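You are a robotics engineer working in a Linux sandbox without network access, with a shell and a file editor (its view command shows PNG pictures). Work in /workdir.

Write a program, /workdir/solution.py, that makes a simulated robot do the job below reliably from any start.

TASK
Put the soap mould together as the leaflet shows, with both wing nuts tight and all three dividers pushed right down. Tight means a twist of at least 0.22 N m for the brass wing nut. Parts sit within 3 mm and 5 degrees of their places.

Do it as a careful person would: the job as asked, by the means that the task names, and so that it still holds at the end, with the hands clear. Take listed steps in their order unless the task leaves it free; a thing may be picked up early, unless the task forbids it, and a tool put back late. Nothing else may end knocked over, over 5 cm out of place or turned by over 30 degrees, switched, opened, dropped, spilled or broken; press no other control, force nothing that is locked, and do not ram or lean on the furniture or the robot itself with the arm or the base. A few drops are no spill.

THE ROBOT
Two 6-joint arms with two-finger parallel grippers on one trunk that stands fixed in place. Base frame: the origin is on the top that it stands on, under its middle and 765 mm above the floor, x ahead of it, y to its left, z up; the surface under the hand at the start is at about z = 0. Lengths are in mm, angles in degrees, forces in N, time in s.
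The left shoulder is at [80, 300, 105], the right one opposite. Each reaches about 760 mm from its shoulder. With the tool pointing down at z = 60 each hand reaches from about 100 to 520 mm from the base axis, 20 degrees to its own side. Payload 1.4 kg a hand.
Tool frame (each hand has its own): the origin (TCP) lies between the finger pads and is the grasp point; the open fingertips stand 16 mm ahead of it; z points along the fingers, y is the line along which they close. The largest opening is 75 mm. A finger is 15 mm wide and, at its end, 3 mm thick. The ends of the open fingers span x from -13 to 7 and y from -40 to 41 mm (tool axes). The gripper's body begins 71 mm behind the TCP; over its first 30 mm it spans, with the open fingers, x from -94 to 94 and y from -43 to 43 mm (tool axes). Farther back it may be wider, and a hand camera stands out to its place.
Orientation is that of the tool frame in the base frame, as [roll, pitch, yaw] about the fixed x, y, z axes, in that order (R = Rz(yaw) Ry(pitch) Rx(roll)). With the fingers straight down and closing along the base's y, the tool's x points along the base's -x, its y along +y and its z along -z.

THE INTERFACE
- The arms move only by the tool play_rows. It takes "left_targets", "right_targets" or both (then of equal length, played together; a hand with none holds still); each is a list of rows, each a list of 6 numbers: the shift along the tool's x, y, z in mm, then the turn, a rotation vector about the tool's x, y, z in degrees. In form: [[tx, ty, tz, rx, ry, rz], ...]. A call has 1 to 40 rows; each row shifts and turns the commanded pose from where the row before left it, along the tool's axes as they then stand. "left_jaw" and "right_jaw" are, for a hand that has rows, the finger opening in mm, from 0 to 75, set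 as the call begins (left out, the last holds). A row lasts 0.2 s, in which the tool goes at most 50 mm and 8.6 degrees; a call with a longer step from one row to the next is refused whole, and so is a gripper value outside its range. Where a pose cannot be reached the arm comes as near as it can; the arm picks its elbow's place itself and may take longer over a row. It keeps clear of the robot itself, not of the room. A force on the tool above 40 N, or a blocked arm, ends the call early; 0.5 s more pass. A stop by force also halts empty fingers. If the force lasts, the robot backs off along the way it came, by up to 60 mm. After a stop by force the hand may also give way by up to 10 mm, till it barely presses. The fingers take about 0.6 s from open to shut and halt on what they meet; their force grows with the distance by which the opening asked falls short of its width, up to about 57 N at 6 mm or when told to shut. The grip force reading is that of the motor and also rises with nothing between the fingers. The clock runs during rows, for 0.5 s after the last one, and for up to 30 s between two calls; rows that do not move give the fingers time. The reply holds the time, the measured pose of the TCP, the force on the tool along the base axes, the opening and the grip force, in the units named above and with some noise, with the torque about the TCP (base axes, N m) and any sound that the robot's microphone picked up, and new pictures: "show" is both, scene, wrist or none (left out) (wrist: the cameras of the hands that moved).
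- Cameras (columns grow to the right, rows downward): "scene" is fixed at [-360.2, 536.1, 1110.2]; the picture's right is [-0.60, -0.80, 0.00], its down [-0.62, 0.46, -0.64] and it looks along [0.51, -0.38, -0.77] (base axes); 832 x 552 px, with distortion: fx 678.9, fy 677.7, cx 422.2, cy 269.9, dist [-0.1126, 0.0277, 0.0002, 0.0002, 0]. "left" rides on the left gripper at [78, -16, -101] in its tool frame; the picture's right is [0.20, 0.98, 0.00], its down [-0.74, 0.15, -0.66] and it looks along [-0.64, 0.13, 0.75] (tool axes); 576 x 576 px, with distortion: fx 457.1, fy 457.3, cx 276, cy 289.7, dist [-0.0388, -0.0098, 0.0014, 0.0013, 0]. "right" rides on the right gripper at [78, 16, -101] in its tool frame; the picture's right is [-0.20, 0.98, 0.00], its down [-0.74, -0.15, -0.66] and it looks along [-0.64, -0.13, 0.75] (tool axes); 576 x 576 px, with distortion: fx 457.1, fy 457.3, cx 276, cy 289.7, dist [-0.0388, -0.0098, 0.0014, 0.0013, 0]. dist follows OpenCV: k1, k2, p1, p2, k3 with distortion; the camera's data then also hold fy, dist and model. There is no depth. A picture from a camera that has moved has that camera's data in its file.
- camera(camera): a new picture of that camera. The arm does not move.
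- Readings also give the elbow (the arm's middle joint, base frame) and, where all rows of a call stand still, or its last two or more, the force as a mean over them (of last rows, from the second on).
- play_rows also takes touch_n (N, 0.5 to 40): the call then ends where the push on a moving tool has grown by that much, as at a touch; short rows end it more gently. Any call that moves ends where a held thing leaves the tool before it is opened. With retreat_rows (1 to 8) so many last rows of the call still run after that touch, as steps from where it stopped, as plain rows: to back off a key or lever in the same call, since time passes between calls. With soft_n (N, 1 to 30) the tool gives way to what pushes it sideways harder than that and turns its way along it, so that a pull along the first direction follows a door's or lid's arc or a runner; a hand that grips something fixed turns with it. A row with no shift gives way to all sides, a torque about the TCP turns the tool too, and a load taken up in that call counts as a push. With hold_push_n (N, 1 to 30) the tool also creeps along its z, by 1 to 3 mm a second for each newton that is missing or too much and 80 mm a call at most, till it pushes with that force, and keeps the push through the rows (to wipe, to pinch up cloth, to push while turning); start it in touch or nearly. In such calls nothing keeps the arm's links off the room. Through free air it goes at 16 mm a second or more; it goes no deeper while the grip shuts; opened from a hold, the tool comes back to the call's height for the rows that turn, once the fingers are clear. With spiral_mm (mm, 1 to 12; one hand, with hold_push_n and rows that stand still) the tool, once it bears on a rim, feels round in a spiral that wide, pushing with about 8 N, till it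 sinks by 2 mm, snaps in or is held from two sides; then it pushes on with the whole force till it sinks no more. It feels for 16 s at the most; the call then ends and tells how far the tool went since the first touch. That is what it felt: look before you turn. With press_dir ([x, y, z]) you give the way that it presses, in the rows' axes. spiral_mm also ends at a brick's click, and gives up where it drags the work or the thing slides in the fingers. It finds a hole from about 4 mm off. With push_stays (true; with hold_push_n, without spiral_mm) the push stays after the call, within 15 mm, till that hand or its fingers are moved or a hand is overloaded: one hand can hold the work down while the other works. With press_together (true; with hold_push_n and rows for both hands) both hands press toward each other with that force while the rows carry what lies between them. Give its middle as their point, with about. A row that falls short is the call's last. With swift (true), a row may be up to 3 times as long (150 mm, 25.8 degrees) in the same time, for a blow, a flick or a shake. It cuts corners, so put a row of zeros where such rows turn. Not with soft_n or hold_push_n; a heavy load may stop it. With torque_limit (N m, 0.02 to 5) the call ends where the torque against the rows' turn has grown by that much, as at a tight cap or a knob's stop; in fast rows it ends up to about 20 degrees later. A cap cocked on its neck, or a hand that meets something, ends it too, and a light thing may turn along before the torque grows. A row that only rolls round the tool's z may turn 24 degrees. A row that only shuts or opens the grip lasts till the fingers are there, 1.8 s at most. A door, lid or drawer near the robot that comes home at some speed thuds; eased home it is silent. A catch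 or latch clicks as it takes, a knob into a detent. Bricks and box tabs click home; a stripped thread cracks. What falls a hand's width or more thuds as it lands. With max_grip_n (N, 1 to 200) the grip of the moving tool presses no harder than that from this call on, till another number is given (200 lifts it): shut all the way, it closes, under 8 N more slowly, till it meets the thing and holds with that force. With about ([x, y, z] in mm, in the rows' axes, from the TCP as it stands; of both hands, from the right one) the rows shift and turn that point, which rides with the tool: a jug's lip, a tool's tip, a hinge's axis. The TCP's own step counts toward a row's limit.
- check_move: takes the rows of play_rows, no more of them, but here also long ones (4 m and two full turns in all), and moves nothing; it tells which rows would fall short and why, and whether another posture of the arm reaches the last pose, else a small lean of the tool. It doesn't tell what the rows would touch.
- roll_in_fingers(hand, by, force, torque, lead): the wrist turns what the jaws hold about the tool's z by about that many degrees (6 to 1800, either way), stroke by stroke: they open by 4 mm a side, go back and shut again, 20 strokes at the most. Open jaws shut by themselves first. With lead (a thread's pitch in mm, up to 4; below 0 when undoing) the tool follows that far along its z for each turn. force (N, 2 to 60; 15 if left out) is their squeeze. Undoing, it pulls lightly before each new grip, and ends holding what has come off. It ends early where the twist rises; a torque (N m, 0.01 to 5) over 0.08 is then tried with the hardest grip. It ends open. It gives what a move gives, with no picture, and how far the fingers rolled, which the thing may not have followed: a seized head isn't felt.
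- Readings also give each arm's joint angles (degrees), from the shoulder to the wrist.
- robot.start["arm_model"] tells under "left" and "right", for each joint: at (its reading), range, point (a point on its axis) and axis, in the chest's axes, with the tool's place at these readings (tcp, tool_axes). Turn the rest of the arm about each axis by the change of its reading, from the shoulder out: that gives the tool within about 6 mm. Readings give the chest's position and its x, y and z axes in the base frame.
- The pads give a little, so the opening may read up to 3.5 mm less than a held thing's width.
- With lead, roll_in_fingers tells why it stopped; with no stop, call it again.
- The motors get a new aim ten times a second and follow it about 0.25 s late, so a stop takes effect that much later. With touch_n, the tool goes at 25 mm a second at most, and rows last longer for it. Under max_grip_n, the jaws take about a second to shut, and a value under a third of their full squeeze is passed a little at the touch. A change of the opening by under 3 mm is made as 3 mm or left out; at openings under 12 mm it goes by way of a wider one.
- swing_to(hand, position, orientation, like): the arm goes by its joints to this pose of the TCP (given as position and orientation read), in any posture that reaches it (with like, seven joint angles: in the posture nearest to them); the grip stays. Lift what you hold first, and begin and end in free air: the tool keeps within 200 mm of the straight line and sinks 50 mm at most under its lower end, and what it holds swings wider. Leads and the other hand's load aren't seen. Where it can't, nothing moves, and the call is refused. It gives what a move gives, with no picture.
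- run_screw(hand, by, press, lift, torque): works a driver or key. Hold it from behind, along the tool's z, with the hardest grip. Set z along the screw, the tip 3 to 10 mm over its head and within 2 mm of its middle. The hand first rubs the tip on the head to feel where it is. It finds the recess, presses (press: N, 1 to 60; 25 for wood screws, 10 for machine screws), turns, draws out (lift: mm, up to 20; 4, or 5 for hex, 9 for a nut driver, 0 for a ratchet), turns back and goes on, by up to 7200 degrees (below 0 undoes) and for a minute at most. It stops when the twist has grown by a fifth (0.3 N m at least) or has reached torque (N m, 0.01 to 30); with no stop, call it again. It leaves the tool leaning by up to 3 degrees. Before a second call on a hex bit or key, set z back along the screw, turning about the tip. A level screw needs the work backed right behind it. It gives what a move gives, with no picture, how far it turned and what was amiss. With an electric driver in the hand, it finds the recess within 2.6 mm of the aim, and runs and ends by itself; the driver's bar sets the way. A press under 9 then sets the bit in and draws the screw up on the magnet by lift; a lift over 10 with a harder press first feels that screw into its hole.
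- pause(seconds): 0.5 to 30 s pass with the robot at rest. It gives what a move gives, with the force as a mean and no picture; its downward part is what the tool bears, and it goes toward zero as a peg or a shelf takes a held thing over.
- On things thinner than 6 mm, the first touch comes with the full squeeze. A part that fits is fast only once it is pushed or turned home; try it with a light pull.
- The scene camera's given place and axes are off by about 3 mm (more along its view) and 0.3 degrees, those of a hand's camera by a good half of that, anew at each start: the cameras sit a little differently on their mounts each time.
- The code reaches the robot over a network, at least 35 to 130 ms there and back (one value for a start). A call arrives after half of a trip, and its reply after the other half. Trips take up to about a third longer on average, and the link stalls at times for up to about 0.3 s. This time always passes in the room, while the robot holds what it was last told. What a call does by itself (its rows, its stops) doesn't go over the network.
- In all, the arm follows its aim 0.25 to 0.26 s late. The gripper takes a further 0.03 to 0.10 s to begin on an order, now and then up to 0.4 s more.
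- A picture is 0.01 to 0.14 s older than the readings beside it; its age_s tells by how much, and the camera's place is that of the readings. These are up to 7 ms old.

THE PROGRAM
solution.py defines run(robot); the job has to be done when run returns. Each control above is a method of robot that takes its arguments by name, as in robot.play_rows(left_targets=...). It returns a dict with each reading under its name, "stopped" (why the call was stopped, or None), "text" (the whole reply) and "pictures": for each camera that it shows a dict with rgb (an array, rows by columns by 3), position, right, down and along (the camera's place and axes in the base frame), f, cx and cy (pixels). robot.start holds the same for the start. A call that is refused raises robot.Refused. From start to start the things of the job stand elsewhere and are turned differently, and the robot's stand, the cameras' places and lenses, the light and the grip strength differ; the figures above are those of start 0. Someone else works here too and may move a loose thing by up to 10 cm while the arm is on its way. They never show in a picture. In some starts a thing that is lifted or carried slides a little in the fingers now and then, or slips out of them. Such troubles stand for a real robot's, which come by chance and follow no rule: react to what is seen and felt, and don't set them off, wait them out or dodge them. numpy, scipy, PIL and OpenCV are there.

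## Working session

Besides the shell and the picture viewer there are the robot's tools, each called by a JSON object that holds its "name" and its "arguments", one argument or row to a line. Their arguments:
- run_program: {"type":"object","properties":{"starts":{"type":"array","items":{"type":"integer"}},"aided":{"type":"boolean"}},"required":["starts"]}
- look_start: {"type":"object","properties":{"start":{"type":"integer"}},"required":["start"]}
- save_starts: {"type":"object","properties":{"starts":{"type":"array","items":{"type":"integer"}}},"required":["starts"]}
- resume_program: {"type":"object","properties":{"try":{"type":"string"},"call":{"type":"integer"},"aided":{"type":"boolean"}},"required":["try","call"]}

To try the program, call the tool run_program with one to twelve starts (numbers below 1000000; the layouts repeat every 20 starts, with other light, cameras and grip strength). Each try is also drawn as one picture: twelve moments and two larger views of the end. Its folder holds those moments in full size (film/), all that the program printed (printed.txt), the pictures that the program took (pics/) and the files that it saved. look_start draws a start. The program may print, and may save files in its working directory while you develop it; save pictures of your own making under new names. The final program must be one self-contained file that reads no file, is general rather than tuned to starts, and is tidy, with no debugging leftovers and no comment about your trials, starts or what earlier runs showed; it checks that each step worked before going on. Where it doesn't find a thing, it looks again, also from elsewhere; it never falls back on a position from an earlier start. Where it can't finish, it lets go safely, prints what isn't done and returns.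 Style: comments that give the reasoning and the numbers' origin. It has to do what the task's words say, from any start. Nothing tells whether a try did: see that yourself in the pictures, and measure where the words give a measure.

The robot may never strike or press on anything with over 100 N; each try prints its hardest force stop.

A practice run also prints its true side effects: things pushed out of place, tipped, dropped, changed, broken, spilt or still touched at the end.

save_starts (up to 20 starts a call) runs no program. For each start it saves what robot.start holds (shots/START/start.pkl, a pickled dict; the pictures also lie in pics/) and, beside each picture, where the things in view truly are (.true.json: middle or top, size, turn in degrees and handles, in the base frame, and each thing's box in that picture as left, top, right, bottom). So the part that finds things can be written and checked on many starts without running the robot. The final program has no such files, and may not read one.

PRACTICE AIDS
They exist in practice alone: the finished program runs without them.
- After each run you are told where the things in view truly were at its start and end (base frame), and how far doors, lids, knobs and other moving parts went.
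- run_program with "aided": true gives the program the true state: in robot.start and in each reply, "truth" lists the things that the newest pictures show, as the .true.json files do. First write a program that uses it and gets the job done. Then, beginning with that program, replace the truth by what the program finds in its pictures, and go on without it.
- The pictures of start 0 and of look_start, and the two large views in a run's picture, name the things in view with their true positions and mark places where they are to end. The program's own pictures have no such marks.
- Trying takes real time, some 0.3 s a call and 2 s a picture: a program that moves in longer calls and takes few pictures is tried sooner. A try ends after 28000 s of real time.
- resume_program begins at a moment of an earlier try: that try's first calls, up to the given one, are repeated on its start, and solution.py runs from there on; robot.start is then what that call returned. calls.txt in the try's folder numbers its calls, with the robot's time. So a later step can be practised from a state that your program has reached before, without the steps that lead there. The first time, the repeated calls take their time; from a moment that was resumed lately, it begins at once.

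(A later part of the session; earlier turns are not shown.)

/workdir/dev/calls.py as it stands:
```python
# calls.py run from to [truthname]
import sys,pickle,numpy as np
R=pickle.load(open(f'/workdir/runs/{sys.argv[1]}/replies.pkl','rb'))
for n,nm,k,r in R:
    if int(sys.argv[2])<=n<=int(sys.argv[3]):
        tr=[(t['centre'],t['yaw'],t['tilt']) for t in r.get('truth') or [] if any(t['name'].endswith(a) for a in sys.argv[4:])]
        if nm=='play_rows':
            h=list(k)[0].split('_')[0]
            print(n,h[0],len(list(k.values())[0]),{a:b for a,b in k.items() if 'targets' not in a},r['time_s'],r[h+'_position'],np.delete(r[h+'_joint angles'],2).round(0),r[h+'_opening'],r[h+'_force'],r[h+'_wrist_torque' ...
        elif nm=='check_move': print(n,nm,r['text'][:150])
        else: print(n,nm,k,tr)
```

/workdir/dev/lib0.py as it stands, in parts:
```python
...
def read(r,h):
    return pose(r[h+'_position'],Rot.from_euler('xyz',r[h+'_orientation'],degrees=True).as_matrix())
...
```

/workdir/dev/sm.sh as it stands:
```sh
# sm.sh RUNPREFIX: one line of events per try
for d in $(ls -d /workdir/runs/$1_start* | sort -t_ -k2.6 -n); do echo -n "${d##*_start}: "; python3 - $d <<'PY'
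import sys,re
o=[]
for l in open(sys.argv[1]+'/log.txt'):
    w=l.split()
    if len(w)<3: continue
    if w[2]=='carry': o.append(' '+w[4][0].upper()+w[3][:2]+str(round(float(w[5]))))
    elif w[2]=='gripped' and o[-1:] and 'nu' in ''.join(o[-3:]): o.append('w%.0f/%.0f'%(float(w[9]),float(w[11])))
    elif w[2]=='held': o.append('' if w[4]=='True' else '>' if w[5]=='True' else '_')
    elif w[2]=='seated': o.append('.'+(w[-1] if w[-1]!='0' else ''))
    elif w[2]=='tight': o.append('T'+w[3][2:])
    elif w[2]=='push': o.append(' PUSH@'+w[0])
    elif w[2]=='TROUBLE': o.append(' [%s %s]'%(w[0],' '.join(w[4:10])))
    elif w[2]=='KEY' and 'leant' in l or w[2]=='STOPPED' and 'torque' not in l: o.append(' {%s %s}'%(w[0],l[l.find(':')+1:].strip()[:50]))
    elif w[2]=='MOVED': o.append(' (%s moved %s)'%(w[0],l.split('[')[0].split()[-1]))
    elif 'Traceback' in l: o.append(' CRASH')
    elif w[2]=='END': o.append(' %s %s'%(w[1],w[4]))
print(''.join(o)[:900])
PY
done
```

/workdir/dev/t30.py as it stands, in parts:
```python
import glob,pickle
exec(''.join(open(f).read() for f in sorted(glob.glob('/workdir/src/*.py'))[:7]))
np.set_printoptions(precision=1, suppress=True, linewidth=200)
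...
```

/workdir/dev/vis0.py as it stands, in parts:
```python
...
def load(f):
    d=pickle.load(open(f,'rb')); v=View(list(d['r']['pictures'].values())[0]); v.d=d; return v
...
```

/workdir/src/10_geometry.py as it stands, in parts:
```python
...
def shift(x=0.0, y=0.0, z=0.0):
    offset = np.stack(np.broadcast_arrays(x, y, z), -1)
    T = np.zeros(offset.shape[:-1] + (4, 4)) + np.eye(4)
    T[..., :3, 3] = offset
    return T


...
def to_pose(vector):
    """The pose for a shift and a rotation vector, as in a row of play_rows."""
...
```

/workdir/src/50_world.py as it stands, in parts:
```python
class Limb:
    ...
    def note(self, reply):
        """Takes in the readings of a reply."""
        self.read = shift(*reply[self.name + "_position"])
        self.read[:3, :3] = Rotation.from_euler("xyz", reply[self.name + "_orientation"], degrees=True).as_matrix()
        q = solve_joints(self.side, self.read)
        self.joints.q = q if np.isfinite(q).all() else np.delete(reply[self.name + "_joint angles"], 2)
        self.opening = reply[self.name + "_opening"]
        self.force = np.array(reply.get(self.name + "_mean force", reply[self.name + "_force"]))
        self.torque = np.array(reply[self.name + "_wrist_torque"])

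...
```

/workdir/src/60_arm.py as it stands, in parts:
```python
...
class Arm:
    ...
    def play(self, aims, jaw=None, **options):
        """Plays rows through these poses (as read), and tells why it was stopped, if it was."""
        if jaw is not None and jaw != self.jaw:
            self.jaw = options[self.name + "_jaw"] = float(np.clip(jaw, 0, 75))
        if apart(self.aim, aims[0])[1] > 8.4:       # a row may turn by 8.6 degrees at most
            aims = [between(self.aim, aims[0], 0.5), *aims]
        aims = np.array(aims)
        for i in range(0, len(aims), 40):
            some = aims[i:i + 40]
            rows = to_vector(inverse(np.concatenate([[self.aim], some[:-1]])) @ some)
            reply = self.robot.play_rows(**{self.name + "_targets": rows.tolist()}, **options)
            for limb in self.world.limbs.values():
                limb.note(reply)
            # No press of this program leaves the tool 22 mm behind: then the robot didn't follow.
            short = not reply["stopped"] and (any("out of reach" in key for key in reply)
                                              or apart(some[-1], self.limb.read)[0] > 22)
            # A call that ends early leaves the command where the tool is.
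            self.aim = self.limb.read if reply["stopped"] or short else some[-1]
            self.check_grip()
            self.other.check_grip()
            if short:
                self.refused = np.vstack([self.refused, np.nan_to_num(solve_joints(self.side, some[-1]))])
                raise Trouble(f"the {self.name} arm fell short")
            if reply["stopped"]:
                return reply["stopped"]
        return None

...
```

{"name": "run_program", "arguments": {
  "starts": [10,11,12,13,14,15,16,17,18,19],
  "aided": true
}}

```text
start 10: the program ran to its end; ended at 1383 s after 1035 calls; force stops 0; side effects: mould cross is still touched; picture: runs/026_start10/film.png
truly, at the start (base frame, mm): soap mould base middle [310.0, 70.0, 46.0], turned -85.0 degrees; soap mould side middle [357.0, 430.0, 38.0], turned 2.0 degrees; soap mould end middle [395.0, -136.0, 36.0], turned -85.0 degrees; short soap divider middle [308.0, -284.0, 42.0], turned 5.0 degrees; soap mould side middle [360.0, 360.0, 38.0], turned 2.0 degrees; soap mould end middle [401.0, -206.0, 36.0], turned -85.0 degrees; short soap divider middle [432.0, -273.0, 42.0], turned 5.0 degrees; long soap divider middle [362.0, 290.0, 42.0], turned 2.0 degrees; brass wing nut middle [206.0, -144.0, 9.0], turned 34.0 degrees; brass wing nut middle [275.0, -175.0, 17.0], turned -51.0 degrees; left soap mould parts board middle [360.0, 360.0, 12.0], turned -88.0 degrees; right soap mould parts board middle [361.0, -201.0, 12.0], turned -85.0 degrees; soap mould leaflet middle [610.0, 89.0, 133.0], turned -87.0 degrees
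truly, at the end (base frame, mm): soap mould base middle [277.0, 113.0, 46.0], turned -89.0 degrees; soap mould side middle [328.0, 114.0, 46.0], turned -89.0 degrees; soap mould end middle [274.0, 225.0, 48.0], turned 91.0 degrees; short soap divider middle [268.0, 83.0, 154.0], turned 1.0 degrees; soap mould side middle [226.0, 112.0, 46.0], turned -89.0 degrees; soap mould end middle [280.0, 0.0, 48.0], turned -89.0 degrees; short soap divider middle [276.0, 144.0, 54.0], turned 1.0 degrees; long soap divider middle [277.0, 113.0, 54.0], turned -89.0 degrees; brass wing nut middle [280.0, -9.0, 87.0], turned 89.0 degrees; left soap mould parts board middle [359.0, 365.0, 12.0], turned -89.0 degrees; soap mould leaflet middle [610.0, 89.0, 133.0], turned -87.0 degrees; right soap mould parts board middle [361.0, -201.0, 12.0], turned -85.0 degrees
solution.py:1157: RuntimeWarning: invalid value encountered in cast
  i, j = np.moveaxis(np.clip(points[..., :2] - self.CORNER + 0.5, 0, np.array(self.CELLS) - 1).astype(int), -1, 0)
           ~~~~~~~~~~~~~~~~~~~~^^^^^^
IndexError: index -9223372036854775808 is out of bounds for axis 0 with size 1040

start 11: the program ran to its end; ended at 3151 s after 2438 calls; force stops 0; side effects: mould long is still touched; picture: runs/026_start11/film.png
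truly, at the start (base frame, mm): soap mould base middle [312.0, 69.0, 46.0], turned -98.0 degrees; soap mould side middle [392.0, 411.0, 38.0], turned -8.0 degrees; soap mould end middle [351.0, -158.0, 36.0], turned -98.0 degrees; short soap divider middle [232.0, -282.0, 42.0], turned -8.0 degrees; soap mould side middle [382.0, 342.0, 38.0], turned -8.0 degrees; soap mould end middle [341.0, -227.0, 36.0], turned -98.0 degrees; short soap divider middle [356.0, -299.0, 42.0], turned -8.0 degrees; long soap divider middle [372.0, 272.0, 42.0], turned -8.0 degrees; brass wing nut middle [240.0, -138.0, 17.0], turned 62.0 degrees; brass wing nut middle [207.0, -209.0, 20.0], turned -98.0 degrees; left soap mould parts board middle [381.0, 342.0, 12.0], turned -98.0 degrees; right soap mould parts board middle [302.0, -213.0, 12.0], turned -98.0 degrees; soap mould leaflet middle [580.0, 30.0, 133.0], turned -97.0 degrees; right nativity scene parts board middle [309.0, -133.0, -201.0], turned -98.0 degrees; plain gauze panel middle [419.0, -213.0, -305.0], turned -98.0 degrees
truly, at the end (base frame, mm): soap mould base middle [311.0, 54.0, 46.0], turned -102.0 degrees; soap mould side middle [261.0, 65.0, 46.0], turned -102.0 degrees; soap mould end middle [334.0, 163.0, 48.0], turned 78.0 degrees; short soap divider middle [232.0, -282.0, 42.0], turned -8.0 degrees; soap mould side middle [360.0, 43.0, 46.0], turned -102.0 degrees; soap mould end middle [287.0, -55.0, 48.0], turned -102.0 degrees; short soap divider middle [356.0, -299.0, 42.0], turned -8.0 degrees; long soap divider middle [316.0, 57.0, 159.0], turned 75.0 degrees; brass wing nut middle [336.0, 174.0, 87.0], turned -156.0 degrees; brass wing nut middle [285.0, -65.0, 87.0], turned 163.0 degrees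; right soap mould parts board middle [302.0, -213.0, 12.0], turned -98.0 degrees; soap mould leaflet middle [580.0, 30.0, 133.0], turned -97.0 degrees; left soap mould parts board middle [381.0, 342.0, 12.0], turned -98.0 degrees; right nativity scene parts board middle [309.0, -133.0, -201.0], turned -98.0 degrees
Giving up: the long can't be fitted.
solution.py:1157: RuntimeWarning: invalid value encountered in cast
  i, j = np.moveaxis(np.clip(points[..., :2] - self.CORNER + 0.5, 0, np.array(self.CELLS) - 1).astype(int), -1, 0)
           ~~~~~~~~~~~~~~~~~~~~^^^^^^
IndexError: index -9223372036854775808 is out of bounds for axis 0 with size 1040

start 12: the program ran to its end; ended at 1265 s after 921 calls; force stops 0; side effects: none; picture: runs/026_start12/film.png
truly, at the start (base frame, mm): soap mould base middle [315.0, 62.0, 46.0], turned -89.0 degrees; soap mould side middle [377.0, 412.0, 38.0], turned -4.0 degrees; soap mould end middle [374.0, -155.0, 36.0], turned -92.0 degrees; short soap divider middle [269.0, -291.0, 42.0], turned -2.0 degrees; soap mould side middle [372.0, 342.0, 38.0], turned -4.0 degrees; soap mould end middle [372.0, -225.0, 36.0], turned -92.0 degrees; short soap divider middle [394.0, -295.0, 42.0], turned -2.0 degrees; long soap divider middle [367.0, 272.0, 42.0], turned -4.0 degrees; brass wing nut middle [186.0, -137.0, 9.0], turned 164.0 degrees; left soap mould parts board middle [372.0, 342.0, 12.0], turned -94.0 degrees; right soap mould parts board middle [332.0, -215.0, 12.0], turned -92.0 degrees; soap mould leaflet middle [592.0, 46.0, 133.0], turned -93.0 degrees
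truly, at the end (base frame, mm): soap mould base middle [320.0, 40.0, 46.0], turned -95.0 degrees; soap mould side middle [370.0, 35.0, 46.0], turned -95.0 degrees; soap mould end middle [329.0, 152.0, 48.0], turned 85.0 degrees; short soap divider middle [317.0, 9.0, 54.0], turned 175.0 degrees; soap mould side middle [268.0, 45.0, 46.0], turned -95.0 degrees; soap mould end middle [309.0, -73.0, 48.0], turned -95.0 degrees; short soap divider middle [323.0, 70.0, 54.0], turned -5.0 degrees; long soap divider middle [320.0, 39.0, 54.0], turned -95.0 degrees; brass wing nut middle [308.0, -81.0, 87.0], turned -4.0 degrees; brass wing nut middle [331.0, 162.0, 87.0], turned 136.0 degrees; left soap mould parts board middle [372.0, 342.0, 12.0], turned -94.0 degrees; right soap mould parts board middle [332.0, -215.0, 12.0], turned -92.0 degrees; soap mould leaflet middle [592.0, 46.0, 133.0], turned -93.0 degrees
The mould is together.

start 13: the program ran to its end; ended at 1498 s after 1104 calls; force stops 1, the hardest at 46 N; side effects: none; picture: runs/026_start13/film.png
truly, at the start (base frame, mm): soap mould base middle [256.0, 128.0, 46.0], turned -89.0 degrees; soap mould side middle [288.0, 486.0, 38.0], turned 3.0 degrees; soap mould end middle [319.0, -78.0, 36.0], turned -88.0 degrees; short soap divider middle [223.0, -220.0, 42.0], turned 2.0 degrees; soap mould side middle [292.0, 416.0, 38.0], turned 3.0 degrees; soap mould end middle [321.0, -148.0, 36.0], turned -88.0 degrees; short soap divider middle [348.0, -217.0, 42.0], turned 2.0 degrees; long soap divider middle [295.0, 346.0, 42.0], turned 3.0 degrees; brass wing nut middle [171.0, -77.0, 17.0], turned -142.0 degrees; brass wing nut middle [167.0, -161.0, 17.0],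 turned 43.0 degrees; left soap mould parts board middle [291.0, 416.0, 12.0], turned -87.0 degrees; soap mould leaflet middle [546.0, 148.0, 133.0], turned -86.0 degrees; right soap mould parts board middle [280.0, -141.0, 12.0], turned -88.0 degrees
truly, at the end (base frame, mm): soap mould base middle [207.0, 198.0, 50.0], turned -88.0 degrees; soap mould side middle [258.0, 200.0, 51.0], turned -88.0 degrees; soap mould end middle [212.0, 85.0, 49.0], turned -88.0 degrees; short soap divider middle [223.0, -220.0, 42.0], turned 2.0 degrees; soap mould side middle [156.0, 196.0, 50.0], turned -88.0 degrees; soap mould end middle [203.0, 310.0, 55.0], turned 92.0 degrees; short soap divider middle [348.0, -217.0, 42.0], turned 2.0 degrees; long soap divider middle [208.0, 197.0, 59.0], turned -88.0 degrees; brass wing nut middle [211.0, 75.0, 88.0], turned 154.0 degrees; brass wing nut middle [202.0, 319.0, 94.0], turned -35.0 degrees; left soap mould parts board middle [292.0, 421.0, 12.0], turned -88.0 degrees; soap mould leaflet middle [546.0, 148.0, 133.0], turned -86.0 degrees; right soap mould parts board middle [281.0, -141.0, 12.0], turned -88.0 degrees
Giving up: the short can't be fitted.
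Not done: short 2, short 1.

start 14: the program ran to its end; ended at 1435 s after 1104 calls; force stops 0; side effects: mould cross is still touched; picture: runs/026_start14/film.png
truly, at the start (base frame, mm): soap mould base middle [289.0, 106.0, 46.0], turned -94.0 degrees; soap mould side middle [384.0, 443.0, 38.0], turned -4.0 degrees; soap mould end middle [349.0, -118.0, 36.0], turned -93.0 degrees; short soap divider middle [241.0, -251.0, 42.0], turned -3.0 degrees; soap mould side middle [379.0, 373.0, 38.0], turned -4.0 degrees; soap mould end middle [345.0, -187.0, 36.0], turned -93.0 degrees; short soap divider middle [366.0, -258.0, 42.0], turned -3.0 degrees; long soap divider middle [374.0, 303.0, 42.0], turned -4.0 degrees; brass wing nut middle [214.0, -107.0, 20.0], turned -93.0 degrees; left soap mould parts board middle [379.0, 373.0, 12.0], turned -94.0 degrees; right soap mould parts board middle [305.0, -177.0, 12.0], turned -93.0 degrees; soap mould leaflet middle [599.0, 77.0, 133.0], turned -93.0 degrees
truly, at the end (base frame, mm): soap mould base middle [277.0, 128.0, 46.0], turned -96.0 degrees; soap mould side middle [328.0, 123.0, 46.0], turned -96.0 degrees; soap mould end middle [265.0, 16.0, 48.0], turned -96.0 degrees; short soap divider middle [241.0, -251.0, 42.0], turned -3.0 degrees; soap mould side middle [227.0, 134.0, 46.0], turned -96.0 degrees; soap mould end middle [290.0, 240.0, 48.0], turned 84.0 degrees; short soap divider middle [267.0, 98.0, 153.0], turned -7.0 degrees; long soap divider middle [277.0, 128.0, 54.0], turned -96.0 degrees; brass wing nut middle [264.0, 7.0, 87.0], turned 147.0 degrees; brass wing nut middle [291.0, 250.0, 87.0], turned 154.0 degrees; left soap mould parts board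 middle [379.0, 374.0, 12.0], turned -94.0 degrees; soap mould leaflet middle [599.0, 77.0, 133.0], turned -93.0 degrees; right soap mould parts board middle [305.0, -177.0, 12.0], turned -93.0 degrees
solution.py:1157: RuntimeWarning: invalid value encountered in cast
  i, j = np.moveaxis(np.clip(points[..., :2] - self.CORNER + 0.5, 0, np.array(self.CELLS) - 1).astype(int), -1, 0)
           ~~~~~~~~~~~~~~~~~~~~^^^^^^
IndexError: index -9223372036854775808 is out of bounds for axis 0 with size 1040

start 15: the program ran to its end; ended at 2213 s after 1736 calls; force stops 1, the hardest at 41 N; side effects: none; picture: runs/026_start15/film.png
truly, at the start (base frame, mm): soap mould base middle [295.0, 93.0, 46.0], turned -95.0 degrees; soap mould side middle [386.0, 433.0, 38.0], turned -7.0 degrees; soap mould end middle [345.0, -132.0, 36.0], turned -95.0 degrees; soap mould side middle [378.0, 363.0, 38.0], turned -7.0 degrees; soap mould end middle [338.0, -201.0, 36.0], turned -95.0 degrees; short soap divider middle [357.0, -273.0, 42.0], turned -5.0 degrees; long soap divider middle [370.0, 294.0, 42.0], turned -7.0 degrees; brass wing nut middle [201.0, -92.0, 17.0], turned -153.0 degrees; brass wing nut middle [221.0, -197.0, 17.0], turned 15.0 degrees; left soap mould parts board middle [378.0, 363.0, 12.0], turned -97.0 degrees; right soap mould parts board middle [299.0, -189.0, 12.0], turned -95.0 degrees; soap mould leaflet middle [584.0, 57.0, 133.0], turned -96.0 degrees
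truly, at the end (base frame, mm): soap mould base middle [256.0, 118.0, 49.0], turned -112.0 degrees; soap mould side middle [208.0, 137.0, 49.0], turned -112.0 degrees; soap mould end middle [213.0, 13.0, 48.0], turned -112.0 degrees; short soap divider middle [232.0, -265.0, 42.0], turned -5.0 degrees; soap mould side middle [303.0, 98.0, 49.0], turned -112.0 degrees; soap mould end middle [298.0, 221.0, 53.0], turned 68.0 degrees; short soap divider middle [356.0, -277.0, 42.0], turned -5.0 degrees; long soap divider middle [255.0, 117.0, 57.0], turned -112.0 degrees; brass wing nut middle [209.0, 4.0, 88.0], turned -74.0 degrees; brass wing nut middle [302.0, 230.0, 92.0], turned -91.0 degrees; left soap mould parts board middle [378.0, 363.0, 12.0], turned -97.0 degrees; right soap mould parts board middle [299.0, -193.0, 12.0], turned -95.0 degrees; soap mould leaflet middle [584.0, 57.0, 133.0], turned -96.0 degrees
Giving up: the short can't be fitted.
Not done: short 2, short 1.

start 16: the program ran to its end; ended at 1643 s after 1255 calls; force stops 0; side effects: mould cross is still touched; picture: runs/026_start16/film.png
truly, at the start (base frame, mm): soap mould base middle [267.0, 91.0, 46.0], turned -90.0 degrees; soap mould side middle [319.0, 433.0, 38.0], turned 0.0 degrees; soap mould end middle [337.0, -126.0, 36.0], turned -90.0 degrees; short soap divider middle [237.0, -266.0, 42.0], turned 0.0 degrees; soap mould side middle [318.0, 363.0, 38.0], turned 0.0 degrees; soap mould end middle [337.0, -196.0, 36.0], turned -90.0 degrees; short soap divider middle [362.0, -266.0, 42.0], turned 0.0 degrees; long soap divider middle [318.0, 293.0, 42.0], turned 0.0 degrees; brass wing nut middle [191.0, -98.0, 17.0], turned -100.0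 degrees; brass wing nut middle [224.0, -175.0, 17.0], turned -99.0 degrees; left soap mould parts board middle [318.0, 363.0, 12.0], turned -90.0 degrees; right soap mould parts board middle [297.0, -188.0, 12.0], turned -90.0 degrees; soap mould leaflet middle [556.0, 81.0, 133.0], turned -89.0 degrees
truly, at the end (base frame, mm): soap mould base middle [257.0, 108.0, 46.0], turned -96.0 degrees; soap mould side middle [307.0, 102.0, 46.0], turned -96.0 degrees; soap mould end middle [268.0, 219.0, 48.0], turned 84.0 degrees; short soap divider middle [237.0, -268.0, 42.0], turned 0.0 degrees; soap mould side middle [206.0, 113.0, 46.0], turned -96.0 degrees; soap mould end middle [245.0, -5.0, 48.0], turned -96.0 degrees; short soap divider middle [248.0, 80.0, 151.0], turned -7.0 degrees; long soap divider middle [256.0, 107.0, 54.0], turned -96.0 degrees; brass wing nut middle [270.0, 229.0, 87.0], turned -130.0 degrees; brass wing nut middle [243.0, -14.0, 87.0], turned -30.0 degrees; left soap mould parts board middle [318.0, 364.0, 12.0], turned -91.0 degrees; soap mould leaflet middle [556.0, 81.0, 133.0], turned -89.0 degrees; right soap mould parts board middle [297.0, -190.0, 12.0], turned -90.0 degrees
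solution.py:1157: RuntimeWarning: invalid value encountered in cast
  i, j = np.moveaxis(np.clip(points[..., :2] - self.CORNER + 0.5, 0, np.array(self.CELLS) - 1).astype(int), -1, 0)
           ~~~~~~~~~~~~~~~~~~~~^^^^^^
IndexError: index -9223372036854775808 is out of bounds for axis 0 with size 1040

start 17: the program ran to its end; ended at 1555 s after 1121 calls; force stops 0; side effects: none; picture: runs/026_start17/film.png
truly, at the start (base frame, mm): soap mould base middle [295.0, 23.0, 46.0], turned -84.0 degrees; soap mould side middle [295.0, 369.0, 38.0], turned 5.0 degrees; soap mould end middle [386.0, -188.0, 36.0], turned -84.0 degrees; short soap divider middle [300.0, -336.0, 42.0], turned 6.0 degrees; soap mould side middle [302.0, 299.0, 38.0], turned 5.0 degrees; soap mould end middle [392.0, -257.0, 36.0], turned -84.0 degrees; short soap divider middle [424.0, -324.0, 42.0], turned 6.0 degrees; long soap divider middle [308.0, 230.0, 42.0], turned 5.0 degrees; brass wing nut middle [203.0, -169.0, 17.0], turned -62.0 degrees; brass wing nut middle [244.0, -237.0, 17.0], turned -55.0 degrees; right soap mould parts board middle [352.0, -253.0, 12.0], turned -84.0 degrees; left soap mould parts board middle [301.0, 299.0, 12.0], turned -85.0 degrees; soap mould leaflet middle [567.0, 43.0, 133.0], turned -83.0 degrees; nativity scene ground middle [289.0, 349.0, -209.0], turned 6.0 degrees
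truly, at the end (base frame, mm): soap mould base middle [301.0, 2.0, 46.0], turned -91.0 degrees; soap mould side middle [250.0, 2.0, 46.0], turned -91.0 degrees; soap mould end middle [299.0, -111.0, 48.0], turned -91.0 degrees; short soap divider middle [301.0, -29.0, 54.0], turned -1.0 degrees; soap mould side middle [352.0, 1.0, 46.0], turned -91.0 degrees; soap mould end middle [302.0, 114.0, 48.0], turned 89.0 degrees; short soap divider middle [301.0, 33.0, 54.0], turned 0.0 degrees; long soap divider middle [301.0, 1.0, 54.0], turned 89.0 degrees; brass wing nut middle [302.0, 124.0, 87.0], turned -88.0 degrees; brass wing nut middle [299.0, -121.0, 87.0], turned 37.0 degrees; left soap mould parts board middle [301.0, 299.0, 12.0], turned -85.0 degrees; right soap mould parts board middle [352.0, -254.0, 12.0], turned -85.0 degrees; soap mould leaflet middle [567.0, 43.0, 133.0], turned -83.0 degrees; nativity scene ground middle [289.0, 349.0, -209.0], turned 6.0 degrees
The mould is together.

start 18: the program ran to its end; ended at 1767 s after 1386 calls; force stops 0; side effects: mould long is still touched; picture: runs/026_start18/film.png
truly, at the start (base frame, mm): soap mould base middle [305.0, 80.0, 46.0], turned -97.0 degrees; soap mould side middle [375.0, 424.0, 38.0], turned -7.0 degrees; soap mould end middle [349.0, -145.0, 36.0], turned -97.0 degrees; short soap divider middle [233.0, -272.0, 42.0], turned -7.0 degrees; soap mould side middle [367.0, 355.0, 38.0], turned -7.0 degrees; soap mould end middle [340.0, -215.0, 36.0], turned -97.0 degrees; short soap divider middle [357.0, -287.0, 42.0], turned -7.0 degrees; long soap divider middle [359.0, 285.0, 42.0], turned -7.0 degrees; brass wing nut middle [160.0, -108.0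, 9.0], turned -96.0 degrees; brass wing nut middle [233.0, -166.0, 17.0], turned 101.0 degrees; left soap mould parts board middle [367.0, 355.0, 12.0], turned -97.0 degrees; right soap mould parts board middle [302.0, -202.0, 12.0], turned -97.0 degrees; soap mould leaflet middle [573.0, 48.0, 133.0], turned -96.0 degrees
truly, at the end (base frame, mm): soap mould base middle [318.0, 34.0, 50.0], turned -107.0 degrees; soap mould side middle [367.0, 19.0, 51.0], turned -107.0 degrees; soap mould end middle [285.0, -74.0, 55.0], turned -107.0 degrees; short soap divider middle [233.0, -274.0, 42.0], turned -7.0 degrees; soap mould side middle [269.0, 49.0, 50.0], turned -107.0 degrees; soap mould end middle [351.0, 141.0, 49.0], turned 73.0 degrees; short soap divider middle [357.0, -289.0, 42.0], turned -7.0 degrees; long soap divider middle [321.0, 45.0, 128.0], turned -107.0 degrees; brass wing nut middle [282.0, -81.0, 95.0], turned -17.0 degrees; brass wing nut middle [354.0, 152.0, 88.0], turned 170.0 degrees; right soap mould parts board middle [302.0, -204.0, 12.0], turned -97.0 degrees; soap mould leaflet middle [573.0, 48.0, 133.0], turned -96.0 degrees; left soap mould parts board middle [367.0, 355.0, 12.0], turned -97.0 degrees
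solution.py:1157: RuntimeWarning: invalid value encountered in cast
  i, j = np.moveaxis(np.clip(points[..., :2] - self.CORNER + 0.5, 0, np.array(self.CELLS) - 1).astype(int), -1, 0)
           ~~~~~~~~~~~~~~~~~~~~^^^^^^
IndexError: index -9223372036854775808 is out of bounds for axis 0 with size 1040

start 19: the program ran to its end; ended at 2041 s after 1538 calls; force stops 0; side effects: none; picture: runs/026_start19/film.png
truly, at the start (base frame, mm): soap mould base middle [286.0, 79.0, 46.0], turned -95.0 degrees; soap mould side middle [346.0, 417.0, 38.0], turned -4.0 degrees; soap mould end middle [336.0, -146.0, 36.0], turned -95.0 degrees; short soap divider middle [224.0, -276.0, 42.0], turned -5.0 degrees; soap mould side middle [341.0, 347.0, 38.0], turned -4.0 degrees; soap mould end middle [330.0, -215.0, 36.0], turned -95.0 degrees; short soap divider middle [349.0, -287.0, 42.0], turned -5.0 degrees; long soap divider middle [336.0, 277.0, 42.0], turned -4.0 degrees; brass wing nut middle [160.0, -139.0, 17.0], turned 161.0 degrees; left soap mould parts board middle [341.0, 347.0, 12.0], turned -94.0 degrees; right soap mould parts board middle [291.0, -203.0, 12.0], turned -95.0 degrees; soap mould leaflet middle [561.0, 51.0, 133.0], turned -93.0 degrees
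truly, at the end (base frame, mm): soap mould base middle [288.0, 83.0, 46.0], turned -114.0 degrees; soap mould side middle [334.0, 62.0, 46.0], turned -114.0 degrees; soap mould end middle [332.0, 186.0, 48.0], turned 66.0 degrees; short soap divider middle [224.0, -276.0, 42.0], turned -5.0 degrees; soap mould side middle [241.0, 103.0, 46.0], turned -114.0 degrees; soap mould end middle [242.0, -21.0, 48.0], turned -114.0 degrees; short soap divider middle [349.0, -287.0, 42.0], turned -5.0 degrees; long soap divider middle [287.0, 82.0, 55.0], turned -114.0 degrees; brass wing nut middle [239.0, -29.0, 87.0], turned 143.0 degrees; brass wing nut middle [336.0, 195.0, 87.0], turned -140.0 degrees; left soap mould parts board middle [342.0, 350.0, 12.0], turned -95.0 degrees; right soap mould parts board middle [291.0, -203.0, 12.0], turned -95.0 degrees; soap mould leaflet middle [561.0, 51.0, 133.0], turned -93.0 degrees
Giving up: the short can't be fitted.
Not done: short 2, short 1.
```

```bash
cd /workdir && bash dev/sm.sh 026 | sed -E 's/( \([0-9]+ moved [a-z]+\))+/ (m)/g' | cut -c1-520
```

```text
10:  Lsi0.1 Lsi0 [175 side doesn't go in]. Ren2. Ren14_ Len1. Rnu22w44/11>w17/81.T36 Rnu26w10/19>w44/34.T34 Llo0 (m) [623 long doesn't go in] (m) [706 long doesn't go in] (m) (745 move
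11:  Lsi0. Lsi0.2 Ren2. Ren15_ Len1. Rnu0w44/9. [328 right arm fell short] [341 right arm fell short] {353 the held thing left the tool; the commanded pose i} [353 fingers miss the nut's wings] {365 the held thing left the tool; the commanded pose i} [365 fingers miss the nut's wings] {378 the held thing left the tool; the commanded pose i} [378 fingers miss the nut's wings]T37 Rnu27w10/13>w44/63.T34 Llo0 [590 long doesn't go in] (m) (616 moved n
12:  (m) Lsi0w12/5. Lsi0. Ren2. Ren14_ Len1. Lnu24w10/22>w44/56. {337 the held thing left the tool; the commanded pose i} [337 fingers miss the nut's wings]T43 Rnu24w10/2>w44/60.T33 Llo0 [544 long doesn't go in] (m) (583 moved 
13:  Lsi0. Lsi0. Ren2. Ren16_ Len2. Rnu8 [218 nut isn't where it was] Rnu21w44/12>w17/50.T33 Rnu26w10/18> [364 left arm can't reach there]> [374 left arm can't reach there]> [384 left arm can't reach there]>. {489 the held thing left the tool; the commanded pose i} [489 fingers miss the nut's wings] {501 the held thing left the tool; the commanded pose i} [501 fingers miss the nut's wings] [515 left arm fell short] {526 the held thing left the tool; the commanded pose i} [526 fingers miss the nut's wings] (m) {539 
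14:  Lsi0.1 Lsi0. Ren2. Ren14_ Len1. Lnu0w44/12.T34 Rnu25w10/17>w44/57.T34 Llo0 (m) [523 long doesn't go in] (m) [607 long doesn't go in] (m) [672 long doesn't go in] (m) (673 moved s
15:  Lsi0. Lsi0. Ren2. Ren14_ Len1. Rnu8 [227 nut isn't where it was] Lnu8 [246 nut has shifted] Lnu24w10/3>w44/56.T34 Rnu26w10/19>w44/31.T35 Llo0 (m) (54
16:  Lsi0. Lsi0. Ren2. Ren15_ Len2. Rnu7w44/47. [335 base isn't where it was]T37 Rnu25w10/22>w45/64.T33 Llo0 (m) [557 long doesn't go in] (m) (5
17:  Lsi0. Lsi0. Ren2. Ren4. Rnu22w44/10>w17/81.T34 Rnu24w10/1>w44/59. [408 base isn't where it was] [443 base isn't where it was]T36 Llo0 (m) [531 long doesn't go in] (m) [594 long doesn't go in] (595 moved si
18:  Lsi0. Lsi0.1 Ren2. Ren14_ Len1. Lnu23w44/19>w17/74.T33 Rnu24w10/3>w44/59.T36 Llo0 [526 long doesn't go in] (m) (569 mov
19:  Lsi0. Lsi0. Ren2. Ren15_ Len1. Rnu25w10/3>w44/57. [352 base isn't where it was] {373 the held thing left the tool; the commanded pose i} [373 fingers miss the nut's wings] {385 the held thing left the tool; the commanded pose i} [385 fingers miss the nut's wings] {397 the held thing left the tool; the commanded pose i} [397 fingers miss the nut's wings] {409 the held thing left the tool; the commanded pose i} [409 fingers miss the nut's wings] {421 the held thing left the tool; the commanded pose i} [421 finge
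```

```bash
cd /workdir && sed -n '/carry long/,$p' runs/026_start12/log.txt | grep -v "see " | head -22 | cut -c1-125; echo; for r in runs/018_start* runs/02[12]_start*; do sed -n '/carry long/,$p' $r/log.txt | grep seated | awk -v r=${r#runs/} '{printf "%s:%s ", r, $NF}'; done
```

```text
470 736s carry long left 0.38 True [-2.8 0.0 64.8 0.0 175.0 0.0] [314.8 66.8 20.2 0.1 0.1 -88.8]
479 745s gripped [0.6 -0.6 -0.7 0.1 0.1 -0.1] 3.20 tilt 4.78 sink 0.04 1.52
481 747s held 1.25 True False [-3.2 0.1 66.5 -0.5 176.6 0.4] [314.8 66.8 20.2 0.1 0.1 -88.8]
492 758s hover [-2.7 -1.9 71.8 0.1 1.0 0.5] in hand [1.6 -0.2 66.3 0.2 -176.0 -0.2]
492 758s CHECKPOINT hover real 1716s
493 759s    move 62.00 [-0.8 -0.2 63.1 -0.1 0.5 0.2] [2.2 -2.2 2.0] [0.0 0.0 0.0 0.0 0.0 0.0]
494 760s    move 58.50 [-0.8 0.3 57.2 -0.1 0.2 0.0] [2.9 -4.3 2.5] [0.6 0.1 0.0 0.1 -0.4 -0.2]
495 762s    move 47.00 [0.0 -0.6 44.4 -0.1 0.2 -0.1] [4.0 -3.8 2.1] [1.1 -0.1 0.0 0.2 -0.6 -0.2]
496 764s    move 30.37 [-0.2 -0.1 28.3 -0.1 0.1 -0.1] [1.8 -2.0 2.1] [1.1 -0.1 0.0 0.2 -0.6 -0.2]
497 765s    move 14.31 [-0.2 0.3 12.5 0.0 0.1 0.0] [1.2 -3.5 0.9] [1.1 -0.1 0.0 0.2 -0.6 -0.2]
498 767s    move -1.50 [-1.0 -0.5 6.8 0.5 -0.4 -0.1] [-1.2 -3.4 23.7] [1.1 -0.1 0.0 0.2 -0.6 -0.2]
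499 769s    move 15.76 [1.7 -1.2 10.5 -0.6 -0.2 -0.2] [-4.2 4.0 -12.6] [1.5 0.2 0.0 -0.0 -0.4 -0.1]
500 771s    move 7.26 [0.9 -0.2 8.9 0.0 -0.4 -0.1] [2.9 -5.9 10.3] [1.5 0.2 0.0 -0.0 -0.4 -0.1]
501 772s    move -1.24 [0.6 -0.8 6.5 0.4 -0.5 -0.1] [-0.9 -3.3 23.8] [1.1 0.3 0.0 -0.0 -0.2 -0.1]
502 774s    move 15.55 [2.1 -1.0 10.7 -0.8 -0.0 -0.1] [-4.8 5.0 -12.9] [0.8 0.6 0.0 -0.2 -0.0 -0.1]
503 775s    move 7.05 [1.8 -0.4 8.5 -0.5 -0.1 -0.0] [3.2 -4.4 8.8] [0.8 0.6 0.0 -0.2 -0.0 -0.1]
504 776s    move -1.45 [1.3 0.0 6.5 0.1 -0.4 0.0] [0.7 -2.9 21.6] [-0.1 0.8 0.0 0.0 0.0 -0.1]
505 778s    move 15.48 [1.9 0.1 9.9 -0.7 -0.2 0.1] [-2.9 3.2 -11.2] [-0.6 0.8 0.0 -0.0 0.2 -0.1]
508 781s    move -1.52 [0.7 0.5 4.8 0.1 -0.4 -0.2] [1.5 -3.6 18.3] [-0.6 0.8 0.0 -0.0 0.2 -0.1]
509 783s    move 13.84 [1.3 1.2 8.2 -0.5 -0.1 -0.1] [-4.7 4.5 -15.0] [-0.7 1.1 0.0 -0.1 0.4 0.0]
510 784s    move 5.34 [2.0 1.5 6.4 -0.2 -0.2 -0.2] [3.1 -3.8 8.2] [-0.7 1.1 0.0 -0.1 0.4 0.0]
511 786s    move -3.16 [2.3 1.4 4.3 0.4 -0.7 -0.3] [-2.6 -0.5 17.5] [-1.7 0.4 0.0 0.1 0.5 0.1]

018_start2:10 018_start2:0 018_start2:0 022_start4:0 022_start4:0 022_start4:5 
```

```bash
cd /workdir && awk '$1>=318 && $1<=352' runs/026_start12/log.txt | grep -E "stroke|arc|wings|TROUB" | cut -c1-110; python3 dev/calls.py 026_start12 335 338 | cut -c1-120; echo; awk '$1>=330 && $1<=386' runs/026_start19/log.txt | grep -E "stroke|arc|wings|TROUB|see" | cut -c1-120 | tail -14;  python3 dev/calls.py 026_start19 371 373 | cut -c1-120; python3 dev/calls.py 026_start11 328 328 | cut -c1-220
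```

```text
320 428s   stroke 180.33 1.66 2.69 44.50 [4.9 3.8 3.1] 0.08
323 439s   stroke 180.21 1.51 2.06 44.30 [1.4 -0.1 1.1] 0.06
327 451s   stroke 179.69 1.62 1.41 44.30 [2.7 1.1 4.7] 0.07
330 464s   stroke 179.48 0.45 0.79 44.30 [-0.4 -1.2 0.2] 0.21
334 471s   stroke 10.83 1.25 1.00 44.30 [-0.1 2.3 3.1] -0.19
335 473s   stroke 16.58 0.87 0.94 44.20 [-4.7 -3.1 0.8] 0.42
336 474s   stroke -0.95 0.73 0.94 44.10 [-2.8 -2.4 0.4] 0.35
337 475s   stroke 4.39 0.64 0.93 29.40 [-1.3 -1.2 0.8] -0.07
337 475s TROUBLE the fingers miss the nut's wings
340 478s arc 8.20 7.00 135.00
344 480s   wings True -92.60 (112.58 0.93)
348 487s   stroke 2.70 0.06 0.92 44.50 [-0.9 -0.3 1.0] -0.19
349 489s   stroke 15.95 -0.14 0.86 44.50 [-4.6 -3.9 -0.2] 0.49
350 490s   stroke -1.77 -0.18 0.87 44.50 [-0.4 -0.5 1.8] 0.53
351 491s   stroke -1.86 -0.21 0.87 44.50 [0.5 0.5 2.9] 0.56
335 r 5 {} 472.9 [322.5, -61.9, 101.1] [ 44.  20.  85.  72.  81. -56.] 44.2 [4.0, 3.8, 6.6] 0.42  []
336 r 3 {} 474.1 [322.4, -61.5, 101.0] [ 44.  21.  84.  71.  81. -53.] 44.1 [-3.3, -2.6, 1.5] 0.35  []
337 r 3 {} 475.0 [325.9, -58.8, 100.9] [ 43.  21.  84.  69.  82. -45.] 29.4 [0.3, 1.0, 2.7] -0.07 stopped in row 3 (righ
338 r 1 {'right_jaw': 39.4} 476.0 [326.1, -58.3, 101.0] [ 43.  21.  84.  69.  82. -45.] 39.2 [0.0, 0.5, 0.5] 0.0  []

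358 497s arc 8.80 0.00 120.00
365 505s     see right 0.2/0.19 ba:29/0.50 ri:179/0.56 si:16/0.71 si:22/0.70 en:66/0.72 sh:37/0.64 *nu:53/0.60 nu:18/0.5
369 513s   stroke 2.87 -1.17 -0.01 44.60 [2.2 4.9 2.9] -0.21
370 515s   stroke 15.99 -1.45 -0.06 44.50 [-0.8 1.1 3.2] 0.49
371 516s   stroke -1.45 -1.53 0.01 44.50 [-4.0 -2.3 0.6] 0.40
372 517s   stroke -0.35 -1.84 0.01 44.30 [-1.6 -1.4 1.6] 0.35
373 518s   stroke 8.39 -2.06 -0.02 29.00 [-0.9 -1.8 -0.2] -0.12
373 518s TROUBLE the fingers miss the nut's wings
376 522s arc 8.72 0.00 120.00
380 526s     see right 0.2/0.10 ba:24/0.45 ri:178/0.54 si:16/0.69 si:20/0.75 en:68/0.69 sh:35/0.62 *nu:53/0.35 nu:13/0.4
380 526s   wings True -121.04 (85.71 0.00)
384 535s   stroke 2.66 -0.04 -0.01 44.60 [1.9 2.8 1.9] -0.18
385 537s   stroke 18.68 -1.03 -0.06 29.60 [-1.6 -1.8 0.1] 0.00
385 537s TROUBLE the fingers miss the nut's wings
371 r 3 {} 516.2 [280.0, -49.7, 98.7] [ 51.  23.  83.  74.  89. -20.] 44.5 [-2.8, -1.7, 1.0] 0.4  []
372 r 3 {} 517.4 [280.3, -48.6, 98.4] [ 50.  24.  82.  75.  89. -16.] 44.3 [-1.8, -1.8, 2.0] 0.35  []
373 r 4 {} 518.5 [284.4, -46.0, 98.1] [49. 24. 81. 74. 90. -5.] 29.0 [-0.6, -2.1, -0.8] -0.12 stopped in row 4 (right ha
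328 r 15 {'swift': True, 'right_jaw': 66.0} 483.3 [294.2, -52.3, 101.8] [ 52.  22.  84.  74.  89. -46.] 66.4 [-0.7, -0.7, -0.8] 0.04  []
```

```bash
cd /workdir && cat > /tmp/r.py <<'EOF'
import glob,pickle,sys
exec(''.join(open(f).read() for f in sorted(glob.glob('/workdir/src/*.py'))[:3]))
np.set_printoptions(precision=1,suppress=True,linewidth=200)
def rd(r,h):
    T=shift(*r[h+'_position']);T[:3,:3]=Rotation.from_euler('xyz',r[h+'_orientation'],degrees=True).as_matrix();return T
R=[r for r in pickle.load(open('/workdir/runs/026_start11/replies.pkl','rb')) if r[1]=='play_rows' and 280<=r[0]<=341 and 'right_targets' in r[2]]
A=rd(R[0][3],'right')
for n,_,k,r in R[1:]:
    for row in k['right_targets']: A=A@to_pose(np.array(row))
    T=rd(r,'right')
    if len(k['right_targets'])>1 or r['stopped']: print(n,len(k['right_targets']),(A-T)[:3,3].round(),T[:3,3].round(),[x[:40] for x in r if 'reach' in x],(r['stopped'] or '')[:20])
    if r['stopped']: A=T
print(R[[x[0] for x in R].index(328)][3]['text'][:100])
EOF
python3 /tmp/r.py | awk 'NR%2==0 || NR>26'
```

```text
282 17 [1. 0. 2.] [296. -51. 106.] [] 
285 17 [ 0. -0.  2.] [296. -50. 106.] [] 
289 17 [0. 0. 2.] [297. -51. 106.] [] 
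292 17 [ 1. -0.  2.] [296. -50. 105.] [] 
296 17 [1. 0. 2.] [295. -51. 105.] [] 
299 17 [ 2. -0.  2.] [295. -50. 103.] [] 
303 17 [ 2. -1.  2.] [294. -50. 103.] [] 
306 17 [ 1. -0.  3.] [294. -50. 102.] [] 
310 17 [2. 1. 3.] [293. -51. 102.] [] 
313 16 [2. 0. 3.] [293. -51. 101.] [] 
317 16 [2. 0. 3.] [292. -51. 101.] [] 
320 4 [-0.  0. -1.] [290. -53. 101.] [] 
324 4 [-4. -1. -2.] [294. -52. 101.] [] 
325 3 [-4. -1. -2.] [294. -52. 101.] [] 
326 3 [-4. -1. -2.] [294. -53. 101.] [] 
327 3 [-3. -1. -1.] [294. -53. 101.] [] 
328 15 [-5. -2.  2.] [294. -52. 102.] ['right hand out of reach, approached as f'] 
334 11 [1. 1. 3.] [290. -54. 139.] [] 
336 7 [-2. -3.  3.] [291. -53. 101.] [] 
337 7 [-4. -5.  4.] [292. -51. 100.] [] 
339 22 [-4. -5.  2.] [293. -50. 101.] [] stopped in row 2 (ri
340 5 [-1.  2. -0.] [294. -52. 100.] [] 
341 9 [-1.  2.  2.] [294. -52. 100.] ['right hand out of reach, approached as f'] 
time_s: 483.3
left_position: [382.4, 326.8, 232.6]
left_orientation: [-179.6, 25.0, -175.4]
left_for
```

```bash
cd /workdir && python3 - <<'EOF'
import pickle,glob,numpy as np
for f in sorted(glob.glob('runs/026*/replies.pkl')):
    for n,nm,k,r in pickle.load(open(f,'rb')):
        for x in r:
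            if 'out of reach' in x and k.get('swift'): print(f[14:16],n,r[x][:130])
EOF
for s in 10 11 12 13 14 15 16 17 18 19; do grep -E "stroke|tight|TROUBLE the (fing|base)" runs/026_start$s/log.txt | awk -v s=$s 'BEGIN{printf "%s:",s} $3=="tight"{printf " T |"; next} $3=="TROUBLE"{printf " !"; next} ($4<150 && ($NF>0.16||$NF<-0.03))||$NF>0.16{printf " %d/%d",$4,$NF*100} END{print ""}' | cut -c1-230; done
```

```text
11 328 row 1 (row 1: the arm can't take that pose from this posture; short by 0.0 mm and 4.0 degrees)
11 341 row 1 (row 1: the arm can't take that pose from this posture; short by 0.0 mm and 4.0 degrees)
13 515 row 1 (row 1: the arm can't take that pose from this posture; short by 0.0 mm and 4.0 degrees)
10: 104/-11 16/39 0/42 0/46 T | 17/30 2/28 8/27 10/41 0/37 0/39 T |
11: 9/27 11/38 0/37 0/39 -1/43 2/-26 14/66 1/-19 ! 2/-31 18/-4 ! 3/-25 15/36 ! 2/-18 15/59 -2/54 T | 65/-10 17/28 8/33 2/38 0/33 2/37 0/35 0/44 T |
12: 179/21 10/-19 16/42 0/35 4/-7 ! 2/-19 15/49 -1/53 -1/56 T | 107/-8 17/35 2/33 5/41 0/32 5/46 0/37 0/27 11/51 -1/43 T |
13: 114/-9 17/36 1/37 0/46 T | 128/-7 17/30 6/33 2/34 0/33 2/36 -1/40 -1/37 0/25 12/31 ! 2/-28 ! 2/-23 15/56 -2/56 2/-26 ! 2/-18 16/30 15/-47 ! 2/-19 15/41 -1/47 -2/55 T |
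14: 59/-10 17/35 1/42 0/42 T | 133/-11 16/28 12/35 5/28 0/21 15/51 0/35 4/42 T |
15: 77/-10 17/36 0/41 0/38 0/42 T | 7/26 12/26 12/33 2/35 0/37 0/49 T |
16: 23/-7 17/36 0/39 0/39 ! 2/-24 15/67 T | 25/-10 17/30 6/36 0/39 0/35 0/35 0/35 0/41 0/38 T | !
17: 131/-7 17/39 0/28 7/50 T | ! 140/-12 16/35 4/41 0/28 5/34 4/43 -1/61 ! 1/-25 15/57 -2/53 T |
18: 19/-10 17/40 0/40 0/38 T | 87/-9 17/26 14/37 0/35 2/45 -1/51 T |
19: 179/18 8/-17 16/40 0/44 0/36 ! 2/-21 15/49 -1/40 0/35 8/-12 ! 2/-18 ! 3/-24 ! 3/-21 18/-6 ! 3/-17 ! 3/-28 18/-5 ! 3/-23 18/-7 ! 3/-22 15/41 -1/36 6/-15 ! 3/-34 17/-5 ! 3/-27 ! 2/-28 ! 2/-33 18/-10 ! 2/-26 14/60 T | 38/-8 17/28
```

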